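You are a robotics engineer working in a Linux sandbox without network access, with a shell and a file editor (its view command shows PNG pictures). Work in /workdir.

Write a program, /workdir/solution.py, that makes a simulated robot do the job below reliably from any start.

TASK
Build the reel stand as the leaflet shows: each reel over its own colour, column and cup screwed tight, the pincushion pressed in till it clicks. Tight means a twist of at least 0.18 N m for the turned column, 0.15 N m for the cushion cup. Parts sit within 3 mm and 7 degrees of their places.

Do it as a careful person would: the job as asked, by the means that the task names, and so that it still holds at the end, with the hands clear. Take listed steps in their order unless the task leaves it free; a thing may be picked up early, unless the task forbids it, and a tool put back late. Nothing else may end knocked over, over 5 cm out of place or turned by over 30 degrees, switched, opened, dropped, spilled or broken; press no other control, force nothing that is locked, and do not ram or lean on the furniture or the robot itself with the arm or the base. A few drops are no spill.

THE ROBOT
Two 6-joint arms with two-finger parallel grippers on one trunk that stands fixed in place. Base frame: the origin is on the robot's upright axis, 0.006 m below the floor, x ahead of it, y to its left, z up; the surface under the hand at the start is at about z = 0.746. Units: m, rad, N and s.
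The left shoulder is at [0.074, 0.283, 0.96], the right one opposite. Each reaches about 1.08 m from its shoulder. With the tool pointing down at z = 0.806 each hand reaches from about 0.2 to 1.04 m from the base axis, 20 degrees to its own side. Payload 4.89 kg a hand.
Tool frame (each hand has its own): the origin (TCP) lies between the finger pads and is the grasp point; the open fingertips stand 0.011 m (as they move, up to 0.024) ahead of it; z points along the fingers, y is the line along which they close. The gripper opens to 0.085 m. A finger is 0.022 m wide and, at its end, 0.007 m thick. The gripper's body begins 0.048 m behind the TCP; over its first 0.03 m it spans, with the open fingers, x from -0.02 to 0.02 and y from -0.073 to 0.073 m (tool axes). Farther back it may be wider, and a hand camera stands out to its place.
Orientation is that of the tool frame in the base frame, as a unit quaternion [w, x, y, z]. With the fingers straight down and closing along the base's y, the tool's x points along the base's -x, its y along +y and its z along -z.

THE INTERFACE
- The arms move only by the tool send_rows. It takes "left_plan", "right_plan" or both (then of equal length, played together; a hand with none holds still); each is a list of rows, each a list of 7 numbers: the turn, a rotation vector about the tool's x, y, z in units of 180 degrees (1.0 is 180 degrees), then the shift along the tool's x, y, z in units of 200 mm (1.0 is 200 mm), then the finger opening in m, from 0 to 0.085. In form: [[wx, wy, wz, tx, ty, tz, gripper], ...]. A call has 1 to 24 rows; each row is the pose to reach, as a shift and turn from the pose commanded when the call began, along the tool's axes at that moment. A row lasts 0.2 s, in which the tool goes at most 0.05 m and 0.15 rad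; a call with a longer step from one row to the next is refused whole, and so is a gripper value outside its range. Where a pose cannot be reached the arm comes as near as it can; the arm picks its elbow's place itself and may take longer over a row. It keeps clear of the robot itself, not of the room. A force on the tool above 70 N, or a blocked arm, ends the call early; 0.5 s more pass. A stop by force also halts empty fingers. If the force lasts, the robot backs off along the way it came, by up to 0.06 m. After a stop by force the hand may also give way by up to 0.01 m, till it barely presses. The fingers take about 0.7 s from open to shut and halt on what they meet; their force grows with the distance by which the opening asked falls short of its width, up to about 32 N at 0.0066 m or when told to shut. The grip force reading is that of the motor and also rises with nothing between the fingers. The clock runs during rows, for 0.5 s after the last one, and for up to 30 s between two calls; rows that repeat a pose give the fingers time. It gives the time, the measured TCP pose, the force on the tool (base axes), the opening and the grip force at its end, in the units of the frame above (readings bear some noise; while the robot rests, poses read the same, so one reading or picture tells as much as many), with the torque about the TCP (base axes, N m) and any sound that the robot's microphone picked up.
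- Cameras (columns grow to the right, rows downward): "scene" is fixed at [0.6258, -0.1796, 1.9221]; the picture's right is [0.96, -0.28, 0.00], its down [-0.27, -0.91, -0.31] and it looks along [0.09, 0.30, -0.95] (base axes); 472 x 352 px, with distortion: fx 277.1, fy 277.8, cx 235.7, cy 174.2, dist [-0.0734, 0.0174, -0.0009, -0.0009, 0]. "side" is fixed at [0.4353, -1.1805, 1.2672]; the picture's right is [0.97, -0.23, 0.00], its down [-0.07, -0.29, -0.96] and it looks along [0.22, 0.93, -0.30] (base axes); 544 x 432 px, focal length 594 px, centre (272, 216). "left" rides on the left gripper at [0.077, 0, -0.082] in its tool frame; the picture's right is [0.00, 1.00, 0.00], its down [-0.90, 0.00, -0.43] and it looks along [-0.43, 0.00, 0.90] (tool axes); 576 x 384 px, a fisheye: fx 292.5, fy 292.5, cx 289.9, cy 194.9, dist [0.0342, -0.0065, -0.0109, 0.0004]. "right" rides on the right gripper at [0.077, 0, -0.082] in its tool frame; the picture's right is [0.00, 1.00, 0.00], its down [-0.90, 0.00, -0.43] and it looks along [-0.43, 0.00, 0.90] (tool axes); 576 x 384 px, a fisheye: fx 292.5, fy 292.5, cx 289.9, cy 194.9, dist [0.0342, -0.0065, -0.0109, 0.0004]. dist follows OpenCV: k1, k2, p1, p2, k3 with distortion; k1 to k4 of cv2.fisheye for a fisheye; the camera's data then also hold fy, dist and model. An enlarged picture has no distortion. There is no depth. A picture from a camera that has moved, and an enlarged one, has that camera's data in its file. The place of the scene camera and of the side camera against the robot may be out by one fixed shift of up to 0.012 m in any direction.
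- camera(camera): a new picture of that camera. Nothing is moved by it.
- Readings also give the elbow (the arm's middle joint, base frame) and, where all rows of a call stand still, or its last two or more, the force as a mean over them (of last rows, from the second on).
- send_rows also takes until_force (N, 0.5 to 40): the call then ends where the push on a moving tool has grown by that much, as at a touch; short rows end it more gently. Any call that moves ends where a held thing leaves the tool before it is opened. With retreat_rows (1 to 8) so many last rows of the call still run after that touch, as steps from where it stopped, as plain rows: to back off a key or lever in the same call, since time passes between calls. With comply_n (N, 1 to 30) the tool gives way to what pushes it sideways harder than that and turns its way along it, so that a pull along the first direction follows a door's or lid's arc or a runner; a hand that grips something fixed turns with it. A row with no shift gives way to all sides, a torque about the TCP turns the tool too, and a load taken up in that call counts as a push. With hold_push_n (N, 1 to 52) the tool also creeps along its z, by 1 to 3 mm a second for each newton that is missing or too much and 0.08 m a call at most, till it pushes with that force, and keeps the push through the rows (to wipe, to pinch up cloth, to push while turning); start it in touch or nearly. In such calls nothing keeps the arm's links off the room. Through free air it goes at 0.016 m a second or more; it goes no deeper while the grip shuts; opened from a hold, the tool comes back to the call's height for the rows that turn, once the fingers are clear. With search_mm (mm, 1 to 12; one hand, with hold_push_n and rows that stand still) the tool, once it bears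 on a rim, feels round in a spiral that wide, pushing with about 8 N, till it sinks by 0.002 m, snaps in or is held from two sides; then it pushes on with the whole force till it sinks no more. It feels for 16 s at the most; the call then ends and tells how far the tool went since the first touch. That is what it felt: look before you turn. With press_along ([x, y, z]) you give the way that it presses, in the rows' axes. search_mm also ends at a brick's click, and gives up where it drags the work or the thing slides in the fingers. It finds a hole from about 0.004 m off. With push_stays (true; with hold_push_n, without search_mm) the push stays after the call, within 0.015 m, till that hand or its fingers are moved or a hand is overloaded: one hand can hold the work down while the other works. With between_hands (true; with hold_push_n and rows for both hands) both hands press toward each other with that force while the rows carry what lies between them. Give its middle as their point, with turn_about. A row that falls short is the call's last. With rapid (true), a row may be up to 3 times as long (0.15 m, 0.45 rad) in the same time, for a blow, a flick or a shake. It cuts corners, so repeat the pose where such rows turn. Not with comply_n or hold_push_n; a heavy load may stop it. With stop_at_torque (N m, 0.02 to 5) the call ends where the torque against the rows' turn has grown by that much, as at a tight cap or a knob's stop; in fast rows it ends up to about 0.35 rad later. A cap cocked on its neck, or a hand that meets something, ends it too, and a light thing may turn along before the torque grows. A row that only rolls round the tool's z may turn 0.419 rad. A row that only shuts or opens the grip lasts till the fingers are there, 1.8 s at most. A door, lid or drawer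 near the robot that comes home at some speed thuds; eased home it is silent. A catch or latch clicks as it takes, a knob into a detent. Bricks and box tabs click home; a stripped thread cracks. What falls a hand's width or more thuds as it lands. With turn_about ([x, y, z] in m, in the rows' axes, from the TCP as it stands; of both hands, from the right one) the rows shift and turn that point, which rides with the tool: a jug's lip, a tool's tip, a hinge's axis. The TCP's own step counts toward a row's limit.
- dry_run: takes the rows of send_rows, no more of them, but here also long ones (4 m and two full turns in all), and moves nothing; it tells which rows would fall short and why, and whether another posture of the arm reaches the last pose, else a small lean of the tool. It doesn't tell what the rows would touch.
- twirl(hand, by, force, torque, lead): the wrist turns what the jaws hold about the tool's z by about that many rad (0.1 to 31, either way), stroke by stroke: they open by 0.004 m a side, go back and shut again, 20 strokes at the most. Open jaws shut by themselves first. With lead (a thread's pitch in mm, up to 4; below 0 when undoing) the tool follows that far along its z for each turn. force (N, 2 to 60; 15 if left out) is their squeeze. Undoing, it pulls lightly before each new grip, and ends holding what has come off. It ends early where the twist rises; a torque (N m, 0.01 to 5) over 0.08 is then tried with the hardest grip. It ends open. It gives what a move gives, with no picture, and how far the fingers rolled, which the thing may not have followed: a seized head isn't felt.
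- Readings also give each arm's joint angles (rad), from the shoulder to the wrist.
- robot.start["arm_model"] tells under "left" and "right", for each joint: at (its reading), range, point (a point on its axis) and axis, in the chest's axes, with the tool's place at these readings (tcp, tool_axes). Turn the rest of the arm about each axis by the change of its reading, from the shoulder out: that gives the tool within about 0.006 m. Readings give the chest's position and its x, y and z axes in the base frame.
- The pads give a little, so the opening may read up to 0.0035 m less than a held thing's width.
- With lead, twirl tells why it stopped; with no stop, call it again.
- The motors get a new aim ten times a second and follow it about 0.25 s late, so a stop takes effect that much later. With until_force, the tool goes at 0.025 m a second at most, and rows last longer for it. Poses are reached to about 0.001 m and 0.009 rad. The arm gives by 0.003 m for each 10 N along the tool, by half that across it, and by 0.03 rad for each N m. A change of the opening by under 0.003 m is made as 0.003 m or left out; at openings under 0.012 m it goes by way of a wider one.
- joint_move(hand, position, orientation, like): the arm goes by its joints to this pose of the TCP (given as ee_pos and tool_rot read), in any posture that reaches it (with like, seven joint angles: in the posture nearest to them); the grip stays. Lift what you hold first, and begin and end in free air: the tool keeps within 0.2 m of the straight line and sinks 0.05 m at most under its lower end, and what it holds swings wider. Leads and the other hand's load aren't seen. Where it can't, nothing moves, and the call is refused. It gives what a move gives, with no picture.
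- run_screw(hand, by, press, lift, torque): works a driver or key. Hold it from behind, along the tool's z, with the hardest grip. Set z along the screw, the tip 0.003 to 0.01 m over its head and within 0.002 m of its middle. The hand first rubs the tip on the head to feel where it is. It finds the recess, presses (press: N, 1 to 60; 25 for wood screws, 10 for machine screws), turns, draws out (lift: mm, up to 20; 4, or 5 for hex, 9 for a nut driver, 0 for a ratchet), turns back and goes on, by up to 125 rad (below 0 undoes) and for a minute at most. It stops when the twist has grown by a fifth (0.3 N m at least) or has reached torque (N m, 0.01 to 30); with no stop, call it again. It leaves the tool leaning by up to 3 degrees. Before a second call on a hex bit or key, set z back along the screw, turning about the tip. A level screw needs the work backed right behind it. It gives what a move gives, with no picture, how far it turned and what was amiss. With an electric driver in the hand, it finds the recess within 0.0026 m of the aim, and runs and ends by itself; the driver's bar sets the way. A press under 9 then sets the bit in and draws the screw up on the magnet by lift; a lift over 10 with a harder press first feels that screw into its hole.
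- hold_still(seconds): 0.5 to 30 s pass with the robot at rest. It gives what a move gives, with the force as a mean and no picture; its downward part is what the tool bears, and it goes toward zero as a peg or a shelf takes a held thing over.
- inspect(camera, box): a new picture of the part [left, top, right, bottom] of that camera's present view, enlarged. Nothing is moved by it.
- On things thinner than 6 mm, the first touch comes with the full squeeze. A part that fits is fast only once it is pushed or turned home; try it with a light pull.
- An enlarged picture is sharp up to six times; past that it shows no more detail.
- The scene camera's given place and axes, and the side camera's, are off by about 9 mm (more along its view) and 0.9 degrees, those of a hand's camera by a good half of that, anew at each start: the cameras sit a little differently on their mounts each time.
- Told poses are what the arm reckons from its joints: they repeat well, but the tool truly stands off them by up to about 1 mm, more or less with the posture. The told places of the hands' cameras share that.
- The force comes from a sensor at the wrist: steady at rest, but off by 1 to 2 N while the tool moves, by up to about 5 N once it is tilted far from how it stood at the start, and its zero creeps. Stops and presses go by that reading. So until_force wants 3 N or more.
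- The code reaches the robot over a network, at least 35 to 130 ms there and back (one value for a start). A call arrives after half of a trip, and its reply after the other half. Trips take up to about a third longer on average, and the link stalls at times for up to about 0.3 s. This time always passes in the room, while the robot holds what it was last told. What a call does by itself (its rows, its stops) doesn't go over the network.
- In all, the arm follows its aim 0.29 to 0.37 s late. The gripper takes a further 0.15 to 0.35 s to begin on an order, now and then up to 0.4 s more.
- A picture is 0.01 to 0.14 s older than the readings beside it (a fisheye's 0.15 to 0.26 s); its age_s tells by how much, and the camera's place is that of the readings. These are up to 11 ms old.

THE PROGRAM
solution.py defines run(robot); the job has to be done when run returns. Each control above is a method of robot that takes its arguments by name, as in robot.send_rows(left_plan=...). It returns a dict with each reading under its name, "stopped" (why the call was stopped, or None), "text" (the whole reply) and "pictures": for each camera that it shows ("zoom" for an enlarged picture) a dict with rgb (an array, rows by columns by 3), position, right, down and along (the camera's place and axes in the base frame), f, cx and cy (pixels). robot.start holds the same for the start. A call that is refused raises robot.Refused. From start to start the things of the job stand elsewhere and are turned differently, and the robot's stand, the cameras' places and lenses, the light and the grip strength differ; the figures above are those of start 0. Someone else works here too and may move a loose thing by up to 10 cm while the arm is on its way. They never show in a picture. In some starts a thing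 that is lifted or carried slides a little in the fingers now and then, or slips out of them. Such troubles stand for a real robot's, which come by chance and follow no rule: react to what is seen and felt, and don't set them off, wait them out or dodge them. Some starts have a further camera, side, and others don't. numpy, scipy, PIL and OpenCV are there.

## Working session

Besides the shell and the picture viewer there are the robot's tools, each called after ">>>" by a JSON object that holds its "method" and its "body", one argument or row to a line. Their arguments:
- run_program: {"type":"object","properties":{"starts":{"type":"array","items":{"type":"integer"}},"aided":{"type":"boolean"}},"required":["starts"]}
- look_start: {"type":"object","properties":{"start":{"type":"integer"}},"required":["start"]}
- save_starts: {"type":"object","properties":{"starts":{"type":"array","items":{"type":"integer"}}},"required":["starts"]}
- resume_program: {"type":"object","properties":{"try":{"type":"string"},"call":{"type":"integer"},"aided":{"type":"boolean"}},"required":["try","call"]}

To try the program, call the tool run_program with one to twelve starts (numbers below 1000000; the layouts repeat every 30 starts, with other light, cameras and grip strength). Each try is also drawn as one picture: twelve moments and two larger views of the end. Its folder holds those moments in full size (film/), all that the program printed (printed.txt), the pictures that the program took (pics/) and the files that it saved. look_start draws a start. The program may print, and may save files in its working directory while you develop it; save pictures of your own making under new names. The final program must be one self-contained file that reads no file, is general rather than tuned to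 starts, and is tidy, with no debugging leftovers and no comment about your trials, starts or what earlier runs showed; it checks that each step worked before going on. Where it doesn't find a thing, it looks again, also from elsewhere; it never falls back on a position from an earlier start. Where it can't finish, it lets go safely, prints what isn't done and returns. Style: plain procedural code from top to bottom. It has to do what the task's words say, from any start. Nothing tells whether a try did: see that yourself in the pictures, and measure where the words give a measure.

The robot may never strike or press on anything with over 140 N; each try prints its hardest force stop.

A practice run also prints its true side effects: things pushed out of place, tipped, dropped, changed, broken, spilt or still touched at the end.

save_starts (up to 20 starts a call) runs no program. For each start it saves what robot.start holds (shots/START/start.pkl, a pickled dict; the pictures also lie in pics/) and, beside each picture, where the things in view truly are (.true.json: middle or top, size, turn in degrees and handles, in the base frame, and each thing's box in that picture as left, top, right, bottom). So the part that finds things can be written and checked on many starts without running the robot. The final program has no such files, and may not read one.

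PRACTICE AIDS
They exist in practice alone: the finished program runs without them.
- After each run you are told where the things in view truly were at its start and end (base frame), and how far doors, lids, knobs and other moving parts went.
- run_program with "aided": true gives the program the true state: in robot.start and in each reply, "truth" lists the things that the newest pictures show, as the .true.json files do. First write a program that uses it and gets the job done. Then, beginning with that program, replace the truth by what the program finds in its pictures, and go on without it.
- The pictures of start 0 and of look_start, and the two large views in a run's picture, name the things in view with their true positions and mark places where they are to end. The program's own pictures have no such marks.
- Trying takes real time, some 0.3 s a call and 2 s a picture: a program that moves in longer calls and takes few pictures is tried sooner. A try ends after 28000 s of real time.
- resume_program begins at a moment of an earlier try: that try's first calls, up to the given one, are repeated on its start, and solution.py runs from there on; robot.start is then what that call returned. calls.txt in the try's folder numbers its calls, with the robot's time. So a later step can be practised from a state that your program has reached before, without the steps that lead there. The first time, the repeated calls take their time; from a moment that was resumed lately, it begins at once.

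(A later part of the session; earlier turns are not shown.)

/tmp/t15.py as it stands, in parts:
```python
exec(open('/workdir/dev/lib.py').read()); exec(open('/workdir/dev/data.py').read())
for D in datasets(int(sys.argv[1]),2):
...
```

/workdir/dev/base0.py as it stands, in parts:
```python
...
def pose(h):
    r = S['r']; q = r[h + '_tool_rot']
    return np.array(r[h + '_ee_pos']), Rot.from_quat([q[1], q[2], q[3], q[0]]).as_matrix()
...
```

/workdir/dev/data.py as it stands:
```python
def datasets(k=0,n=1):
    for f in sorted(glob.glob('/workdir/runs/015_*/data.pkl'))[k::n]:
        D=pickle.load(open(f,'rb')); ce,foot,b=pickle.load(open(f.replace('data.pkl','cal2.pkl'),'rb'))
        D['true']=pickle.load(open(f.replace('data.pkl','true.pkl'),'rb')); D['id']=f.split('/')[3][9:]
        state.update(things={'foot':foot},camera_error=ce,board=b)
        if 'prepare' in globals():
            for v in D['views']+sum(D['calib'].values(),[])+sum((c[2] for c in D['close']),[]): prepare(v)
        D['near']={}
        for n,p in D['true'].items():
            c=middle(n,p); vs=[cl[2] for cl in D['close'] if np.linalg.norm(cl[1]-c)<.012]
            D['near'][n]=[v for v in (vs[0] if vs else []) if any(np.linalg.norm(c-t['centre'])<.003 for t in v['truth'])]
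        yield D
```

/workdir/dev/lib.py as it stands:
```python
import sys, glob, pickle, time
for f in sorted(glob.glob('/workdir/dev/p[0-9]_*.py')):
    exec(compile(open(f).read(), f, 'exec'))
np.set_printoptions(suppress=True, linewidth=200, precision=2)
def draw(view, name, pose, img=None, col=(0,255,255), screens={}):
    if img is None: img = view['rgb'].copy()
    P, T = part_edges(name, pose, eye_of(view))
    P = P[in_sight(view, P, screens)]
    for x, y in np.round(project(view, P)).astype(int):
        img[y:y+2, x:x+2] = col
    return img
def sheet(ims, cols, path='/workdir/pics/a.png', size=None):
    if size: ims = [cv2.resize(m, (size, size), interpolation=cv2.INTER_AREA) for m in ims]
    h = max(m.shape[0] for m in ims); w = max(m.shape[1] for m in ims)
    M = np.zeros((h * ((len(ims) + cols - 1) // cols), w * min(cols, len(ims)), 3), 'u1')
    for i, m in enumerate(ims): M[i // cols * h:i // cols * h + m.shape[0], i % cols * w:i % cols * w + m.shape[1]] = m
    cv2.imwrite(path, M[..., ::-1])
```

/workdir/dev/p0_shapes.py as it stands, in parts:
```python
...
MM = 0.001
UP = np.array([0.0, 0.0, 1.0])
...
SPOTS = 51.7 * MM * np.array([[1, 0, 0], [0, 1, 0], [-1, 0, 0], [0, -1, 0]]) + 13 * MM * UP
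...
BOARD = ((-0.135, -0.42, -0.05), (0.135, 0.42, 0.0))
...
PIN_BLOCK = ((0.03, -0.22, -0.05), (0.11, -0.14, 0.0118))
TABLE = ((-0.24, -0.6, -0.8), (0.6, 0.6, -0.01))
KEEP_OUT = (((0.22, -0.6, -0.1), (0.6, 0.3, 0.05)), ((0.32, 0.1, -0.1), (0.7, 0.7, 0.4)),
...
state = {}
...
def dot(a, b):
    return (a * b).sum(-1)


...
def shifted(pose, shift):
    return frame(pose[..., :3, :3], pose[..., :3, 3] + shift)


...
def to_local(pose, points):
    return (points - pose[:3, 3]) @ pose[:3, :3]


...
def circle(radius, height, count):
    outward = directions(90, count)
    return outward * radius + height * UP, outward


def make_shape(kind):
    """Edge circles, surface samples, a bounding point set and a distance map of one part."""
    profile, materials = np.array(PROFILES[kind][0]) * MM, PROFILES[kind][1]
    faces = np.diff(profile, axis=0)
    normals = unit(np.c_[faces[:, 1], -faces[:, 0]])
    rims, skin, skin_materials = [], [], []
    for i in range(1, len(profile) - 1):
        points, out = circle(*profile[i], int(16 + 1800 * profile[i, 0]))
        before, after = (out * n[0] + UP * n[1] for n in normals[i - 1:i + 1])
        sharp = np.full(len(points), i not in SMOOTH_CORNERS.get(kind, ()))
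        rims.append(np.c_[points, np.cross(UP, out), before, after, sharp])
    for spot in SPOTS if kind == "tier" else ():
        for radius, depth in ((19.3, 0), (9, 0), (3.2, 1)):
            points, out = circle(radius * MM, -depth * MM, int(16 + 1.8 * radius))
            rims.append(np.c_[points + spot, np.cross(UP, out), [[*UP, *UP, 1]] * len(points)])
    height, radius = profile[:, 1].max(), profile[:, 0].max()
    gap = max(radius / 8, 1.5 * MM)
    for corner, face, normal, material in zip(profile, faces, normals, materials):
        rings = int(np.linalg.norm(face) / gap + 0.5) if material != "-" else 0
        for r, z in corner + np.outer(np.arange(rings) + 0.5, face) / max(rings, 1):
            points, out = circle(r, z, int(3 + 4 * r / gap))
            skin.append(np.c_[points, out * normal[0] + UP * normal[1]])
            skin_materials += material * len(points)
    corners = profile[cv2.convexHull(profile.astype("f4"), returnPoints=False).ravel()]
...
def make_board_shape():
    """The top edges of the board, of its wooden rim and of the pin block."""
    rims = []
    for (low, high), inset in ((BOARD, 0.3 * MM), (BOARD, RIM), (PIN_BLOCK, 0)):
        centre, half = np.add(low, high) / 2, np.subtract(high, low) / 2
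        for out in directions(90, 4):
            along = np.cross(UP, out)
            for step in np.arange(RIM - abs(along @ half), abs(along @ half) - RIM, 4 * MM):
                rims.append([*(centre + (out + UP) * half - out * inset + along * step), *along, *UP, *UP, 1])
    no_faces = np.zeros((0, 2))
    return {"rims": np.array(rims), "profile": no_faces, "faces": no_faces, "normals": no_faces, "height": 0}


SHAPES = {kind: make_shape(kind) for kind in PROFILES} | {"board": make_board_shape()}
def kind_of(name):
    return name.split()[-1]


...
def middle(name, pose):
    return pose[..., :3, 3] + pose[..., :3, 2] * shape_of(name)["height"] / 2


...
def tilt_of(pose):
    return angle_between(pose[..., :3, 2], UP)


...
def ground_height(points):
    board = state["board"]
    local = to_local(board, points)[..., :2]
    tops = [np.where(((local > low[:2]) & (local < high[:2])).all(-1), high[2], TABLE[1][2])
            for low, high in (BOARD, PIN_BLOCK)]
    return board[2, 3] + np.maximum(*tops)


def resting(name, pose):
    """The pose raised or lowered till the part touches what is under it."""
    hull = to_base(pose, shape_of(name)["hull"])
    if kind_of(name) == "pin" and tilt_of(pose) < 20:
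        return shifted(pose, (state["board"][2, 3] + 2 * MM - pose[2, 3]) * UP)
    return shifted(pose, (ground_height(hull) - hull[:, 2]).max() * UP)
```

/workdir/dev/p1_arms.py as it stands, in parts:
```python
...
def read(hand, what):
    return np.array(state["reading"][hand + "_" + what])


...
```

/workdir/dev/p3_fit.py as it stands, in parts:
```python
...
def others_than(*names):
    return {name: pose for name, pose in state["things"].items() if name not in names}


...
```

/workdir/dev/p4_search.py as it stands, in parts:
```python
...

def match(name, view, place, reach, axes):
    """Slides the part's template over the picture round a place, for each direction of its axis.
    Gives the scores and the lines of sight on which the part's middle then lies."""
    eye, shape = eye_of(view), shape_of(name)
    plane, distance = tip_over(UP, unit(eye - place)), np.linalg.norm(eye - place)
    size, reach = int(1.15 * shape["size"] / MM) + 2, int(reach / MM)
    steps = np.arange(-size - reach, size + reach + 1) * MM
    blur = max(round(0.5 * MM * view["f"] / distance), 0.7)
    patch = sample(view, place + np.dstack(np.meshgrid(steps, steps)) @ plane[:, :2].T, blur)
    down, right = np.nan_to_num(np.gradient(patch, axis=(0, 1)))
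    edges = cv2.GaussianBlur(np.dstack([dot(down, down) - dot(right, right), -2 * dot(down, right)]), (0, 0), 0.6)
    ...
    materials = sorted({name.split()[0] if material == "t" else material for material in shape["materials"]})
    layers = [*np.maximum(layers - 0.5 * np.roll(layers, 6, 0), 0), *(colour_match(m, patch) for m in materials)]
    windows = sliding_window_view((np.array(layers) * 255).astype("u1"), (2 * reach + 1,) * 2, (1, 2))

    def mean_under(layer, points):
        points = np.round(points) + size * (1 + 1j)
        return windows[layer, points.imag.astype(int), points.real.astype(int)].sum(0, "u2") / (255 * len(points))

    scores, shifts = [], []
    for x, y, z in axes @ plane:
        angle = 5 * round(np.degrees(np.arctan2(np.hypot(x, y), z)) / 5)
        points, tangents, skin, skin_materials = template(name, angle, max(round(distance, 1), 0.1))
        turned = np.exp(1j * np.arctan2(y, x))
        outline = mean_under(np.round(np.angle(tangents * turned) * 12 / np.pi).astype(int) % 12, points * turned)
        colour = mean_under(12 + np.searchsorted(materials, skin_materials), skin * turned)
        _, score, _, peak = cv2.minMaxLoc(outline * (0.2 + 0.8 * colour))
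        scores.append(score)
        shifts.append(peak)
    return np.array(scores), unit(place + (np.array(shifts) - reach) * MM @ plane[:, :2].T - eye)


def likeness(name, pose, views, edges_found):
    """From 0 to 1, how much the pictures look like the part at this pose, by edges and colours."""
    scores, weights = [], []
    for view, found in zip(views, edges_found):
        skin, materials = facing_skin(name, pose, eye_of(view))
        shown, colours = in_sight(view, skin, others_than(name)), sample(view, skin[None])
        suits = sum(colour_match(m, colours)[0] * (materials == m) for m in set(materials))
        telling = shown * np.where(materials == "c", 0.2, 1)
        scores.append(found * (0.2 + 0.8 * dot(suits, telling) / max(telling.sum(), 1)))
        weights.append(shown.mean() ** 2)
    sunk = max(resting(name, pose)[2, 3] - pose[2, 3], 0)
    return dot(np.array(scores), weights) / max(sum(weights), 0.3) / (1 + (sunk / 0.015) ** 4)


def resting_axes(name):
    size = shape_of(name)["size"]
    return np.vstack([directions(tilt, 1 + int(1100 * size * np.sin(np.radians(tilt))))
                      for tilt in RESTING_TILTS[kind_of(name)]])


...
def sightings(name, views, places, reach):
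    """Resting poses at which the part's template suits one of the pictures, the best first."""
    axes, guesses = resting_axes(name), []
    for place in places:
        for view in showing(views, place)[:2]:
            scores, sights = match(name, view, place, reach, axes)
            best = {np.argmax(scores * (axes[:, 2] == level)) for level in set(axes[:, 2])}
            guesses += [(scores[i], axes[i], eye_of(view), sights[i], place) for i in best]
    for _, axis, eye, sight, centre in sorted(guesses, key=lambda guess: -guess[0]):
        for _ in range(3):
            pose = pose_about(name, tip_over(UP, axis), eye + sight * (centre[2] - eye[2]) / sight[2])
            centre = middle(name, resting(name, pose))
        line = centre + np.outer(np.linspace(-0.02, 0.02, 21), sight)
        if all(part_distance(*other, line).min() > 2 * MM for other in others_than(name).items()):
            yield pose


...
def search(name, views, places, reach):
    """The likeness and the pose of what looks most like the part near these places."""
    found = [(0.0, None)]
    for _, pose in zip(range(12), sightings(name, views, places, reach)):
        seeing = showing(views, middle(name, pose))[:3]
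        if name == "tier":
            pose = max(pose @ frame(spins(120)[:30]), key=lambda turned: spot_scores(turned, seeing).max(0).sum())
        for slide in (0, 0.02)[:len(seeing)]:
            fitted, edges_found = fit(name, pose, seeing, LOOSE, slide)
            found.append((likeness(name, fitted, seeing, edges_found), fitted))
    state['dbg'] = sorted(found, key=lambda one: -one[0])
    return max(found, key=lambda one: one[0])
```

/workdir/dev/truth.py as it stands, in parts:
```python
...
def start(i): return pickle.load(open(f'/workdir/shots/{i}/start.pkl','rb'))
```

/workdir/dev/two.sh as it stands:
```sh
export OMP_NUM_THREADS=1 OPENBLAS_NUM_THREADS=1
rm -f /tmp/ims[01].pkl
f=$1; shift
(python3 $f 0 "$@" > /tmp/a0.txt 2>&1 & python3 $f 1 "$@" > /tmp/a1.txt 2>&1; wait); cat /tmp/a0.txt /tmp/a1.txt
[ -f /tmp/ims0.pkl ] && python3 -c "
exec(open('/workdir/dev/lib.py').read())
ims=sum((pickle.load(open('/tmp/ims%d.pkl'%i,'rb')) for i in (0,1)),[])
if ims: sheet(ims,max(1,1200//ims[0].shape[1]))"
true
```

View /workdir/pics/a.png

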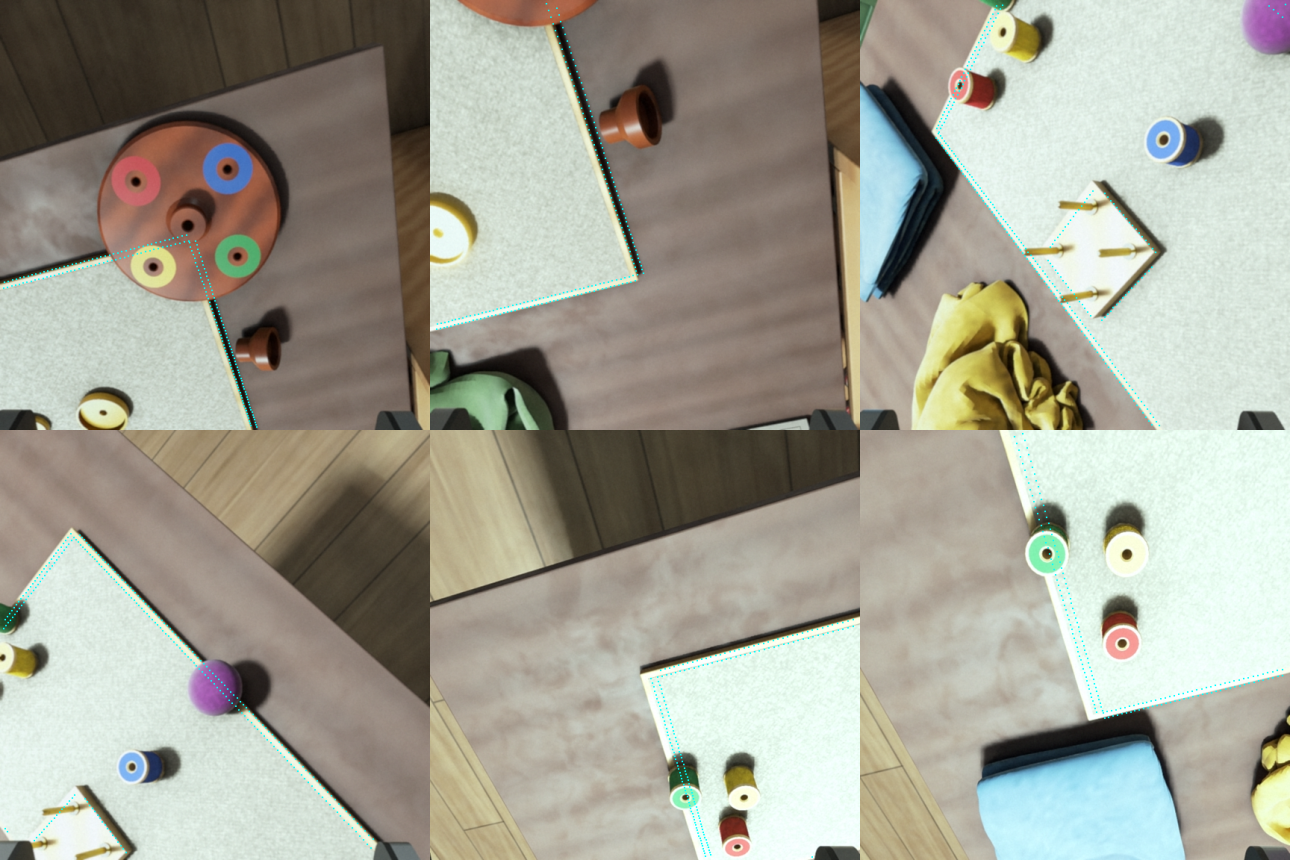

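```bash
cd /workdir && python3 - <<'EOF'
s=open('dev/p0_shapes.py').read()
s=s.replace('''    for spot in SPOTS if kind == "tier" else ():
        for radius, depth in ((19.3, 0), (9, 0), (3.2, 1)):
            points, out = circle(radius * MM, -depth * MM, int(16 + 1.8 * radius))
            rims.append(np.c_[points + spot, np.cross(UP, out), [[*UP, *UP, 1]] * len(points)])
''','''    for spot in SPOTS if kind == "tier" else ():
        rims += [flat_ring(spot, 19.3 * MM), flat_ring(spot, 9 * MM), flat_ring(spot - MM * UP, 3.2 * MM)]
''')
s=s.replace('''def make_shape(kind):''','''def flat_ring(centre, radius):
    points, out = circle(radius, 0, int(16 + 1800 * radius))
    return np.c_[points + centre, np.cross(UP, out), [[*UP, *UP, 1]] * len(points)]


def make_shape(kind):''')
s=s.replace('''    """The top edges of the board, of its wooden rim and of the pin block."""
    rims = []
''','''    """The top edges of the board, of its wooden rim, of the pin block and of the pins' collars."""
    rims = [flat_ring(hole + 12 * MM * UP, 6.4 * MM) for hole in BLOCK_HOLES]
''')
s=s.replace('''TABLE = (''','''BLOCK_HOLES = np.array([(x, y, 0.002) for x in (0.045, 0.095) for y in (-0.155, -0.205)])
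TABLE = (''')
s=s.replace('''            for low, high in (BOARD, PIN_BLOCK)]
    return board[2, 3] + np.maximum(*tops)
''','''            for low, high in (BOARD, PIN_BLOCK)]
    heights = board[2, 3] + np.maximum(*tops)
    if "tier" in state["built"]:
        tier = state["things"]["tier"]
        x, y, z = to_local(tier, points).T
        heights[(np.hypot(x, y) < SHAPES["tier"]["radius"]) & (z > 5 * MM)] = tier[2, 3] + SPOTS[0, 2]
    return heights
''')
s=s.replace('''    if kind_of(name) == "pin" and tilt_of(pose) < 20:
        return shifted(pose, (state["board"][2, 3] + 2 * MM - pose[2, 3]) * UP)
    return shifted(pose, (ground_height(hull) - hull[:, 2]).max() * UP)
''','''    if kind_of(name) == "pin" and tilt_of(pose) < 20:
        hull = hull[hull[:, 2] > pose[2, 3] + 5 * MM]
    return shifted(pose, (ground_height(hull) - hull[:, 2]).max() * UP)
''').replace('''till the part touches what is under it."""''','''till the part touches what is under it; a pin stands in a hole."""''')
open('dev/p0_shapes.py','w').write(s)

s=open('dev/p4_search.py').read()
s=s.replace('''def match(name, view, place, reach, axes):
    """Slides the part's template over the picture round a place, for each direction of its axis.
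    Gives the scores and the lines of sight on which the part's middle then lies."""''','''def match(name, view, place, reach, axes, taken=()):
    """Slides the part's template over the picture round a place, for each direction of its axis,
    but not onto the taken points. Gives the scores and the lines of sight to the part's middle."""''')
s=s.replace('''    scores, shifts = [], []
    for x, y, z in axes''','''    scores, shifts, vacant = [], [], np.ones(windows.shape[-2:])
    for x, y, z in (np.reshape(taken, (-1, 3)) - place) @ plane:
        cv2.circle(vacant, [round(v / (1 - z / distance) / MM) + reach for v in (x, y)], 8, 0, -1)
    for x, y, z in axes''')
s=s.replace("cv2.minMaxLoc(outline * (0.2","cv2.minMaxLoc(vacant * outline * (0.2")
s=s.replace('''    axes, guesses = resting_axes(name), []
''','''    axes, guesses = resting_axes(name), []
    taken = [middle(*other) for other in others_than(name).items()] + state["not_at"][name]
''').replace("match(name, view, place, reach, axes)\n            best","match(name, view, place, reach, axes, taken)\n            best")
s=s.replace('''    sunk = max(resting(name, pose)[2, 3] - pose[2, 3], 0)
    return dot(np.array(scores), weights) / max(sum(weights), 0.3) / (1 + (sunk / 0.015) ** 4)
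''','''    return dot(np.array(scores), weights) / max(sum(weights), 0.3)
''')
s=s.replace('''            found.append((likeness(name, fitted, seeing, edges_found), fitted))
''','''            sunk = max(resting(name, fitted)[2, 3] - fitted[2, 3], 0)
            found.append((likeness(name, fitted, seeing, edges_found) / (1 + (sunk / 0.015) ** 4), fitted))
''')
open('dev/p4_search.py','w').write(s)
s=open('dev/data.py').read()
s=s.replace("board=b)","board=b,built=[],not_at=collections.defaultdict(list))")
open('dev/data.py','w').write('import collections\n'+s)
EOF
bash dev/two.sh /tmp/t15.py
```

```text
Traceback (most recent call last):
  File "/tmp/t15.py", line 1, in <module>
    exec(open('/workdir/dev/lib.py').read()); exec(open('/workdir/dev/data.py').read())
    ~~~~^^^^^^^^^^^^^^^^^^^^^^^^^^^^^^^^^^^^
  File "<string>", line 3, in <module>
  File "/workdir/dev/p0_shapes.py", line 198, in <module>
    SHAPES = {kind: make_shape(kind) for kind in PROFILES} | {"board": make_board_shape()}
                                                                       ~~~~~~~~~~~~~~~~^^
  File "/workdir/dev/p0_shapes.py", line 195, in make_board_shape
    return {"rims": np.array(rims), "profile": no_faces, "faces": no_faces, "normals": no_faces, "height": 0}
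                    ~~~~~~~~^^^^^^
ValueError: setting an array element with a sequence. The requested array has an inhomogeneous shape after 1 dimensions. The detected shape was (1160,) + inhomogeneous part.
Traceback (most recent call last):
  File "/tmp/t15.py", line 1, in <module>
    exec(open('/workdir/dev/lib.py').read()); exec(open('/workdir/dev/data.py').read())
    ~~~~^^^^^^^^^^^^^^^^^^^^^^^^^^^^^^^^^^^^
  File "<string>", line 3, in <module>
  File "/workdir/dev/p0_shapes.py", line 198, in <module>
    SHAPES = {kind: make_shape(kind) for kind in PROFILES} | {"board": make_board_shape()}
                                                                       ~~~~~~~~~~~~~~~~^^
  File "/workdir/dev/p0_shapes.py", line 195, in make_board_shape
    return {"rims": np.array(rims), "profile": no_faces, "faces": no_faces, "normals": no_faces, "height": 0}
                    ~~~~~~~~^^^^^^
ValueError: setting an array element with a sequence. The requested array has an inhomogeneous shape after 1 dimensions. The detected shape was (1160,) + inhomogeneous part.
```

```bash
cd /workdir && sed -i 's/return {"rims": np.array(rims)/return {"rims": np.vstack(rims)/' dev/p0_shapes.py && bash dev/two.sh /tmp/t15.py; python3 - <<'EOF'
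import pickle
s=pickle.load(open('/workdir/shots/0/start.pkl','rb')); print(s['arm_model']['left']['range'])
EOF
grep -h -E "left the tool" runs/01[0-4]*/log.txt | cut -c1-400 | tail -2; ls pics | head -50
```

```text
120 q 0.583 [0.532] other 0.47 e [-0.32  0.05] z [ 0.42 -0.71  0.49] 9s 0.47/1 0.45/2 0.46/0 0.24/119 0.25/136 17s
123 q 0.601 [0.548] other 0.50 e [-0.69  0.05] z [ 0.23 -1.25 -0.46] 9s 0.54/2 0.53/4 0.51/2 0.46/2 0.27/116 17s
126 q 0.484 [0.449] other 0.45 e [-0.9  0.8] z [-0.23 -1.33 -0.08] 9s 0.45/2 0.44/2 0.27/118 0.44/3 0.45/2 17s
133 q 0.610 [0.54] other 0.51 e [ 0.74 -0.26] z [ 0.7  -0.3   0.73] 10s 0.50/1 0.48/1 0.48/1 0.46/1 0.38/1 19s
139 q 0.502 [0.499] other 0.43 e [-0.32  0.47] z [ 1.29 -0.11  1.4 ] 10s 0.43/1 0.42/2 0.42/2 0.39/2 0.35/163 17s
146 q 0.667 [0.6] other 0.53 e [-0.25 -0.01] z [-0.52 -2.07 -0.47] 10s 0.51/4 0.46/3 0.45/4 0.25/130 0.42/2 19s
122 q 0.539 [0.445] other 0.49 e [ 1.31 -1.75] z [-0.04 -0.23  0.17] 9s 0.50/3 0.49/4 0.47/3 0.28/133 0.24/125 18s
125 q 0.615 [0.533] other 0.52 e [ 0.28 -0.81] z [0.09 0.49 0.19] 9s 0.46/2 0.43/1 0.27/115 0.41/1 0.26/129 16s
129 q 0.713 [0.614] other 0.64 e [-0.29  0.31] z [-0.22 -1.2  -0.16] 9s 0.54/2 0.52/1 0.50/1 0.49/2 0.27/127 17s
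135 q 0.558 [0.502] other 0.46 e [-0.65  0.83] z [ 1.1  -0.52  1.13] 10s 0.45/2 0.45/1 0.44/3 0.43/1 0.34/411 17s
143 q 0.445 [0.41] other 0.40 e [-0.29  1.1 ] z [-0.52 -0.9  -0.39] 9s 0.46/1 0.45/2 0.47/1 0.44/2 0.24/117 18s
149 q 0.612 [0.514] other 0.50 e [0.56 0.38] z [ 0.8   0.32 -0.03] 10s 0.51/2 0.50/2 0.49/2 0.49/1 0.25/119 19s
[[-2.96706, 2.96706], [-1.65806, 1.95477], [0.0, 0.0], [0.03491, 2.86234], [-1.15192, 4.76475], [-2.96706, 2.96706], [-3.05433, 3.05433]]
[303 906]     send_rows {} p [ 395.9   -2.7 1004.2] F [ 0.7  0.3 -0.6] T [-0.05, 0.11, 0.01] o 0.0199 0.0 STOP stopped in row 5 (right hand): the held thing left the tool; the commanded pose is now the measured one
a.png
b.png
c.png
m_left.png
m_right.png
m_scene.png
m_scene1.png
m_scene2.png
m_side.png
```

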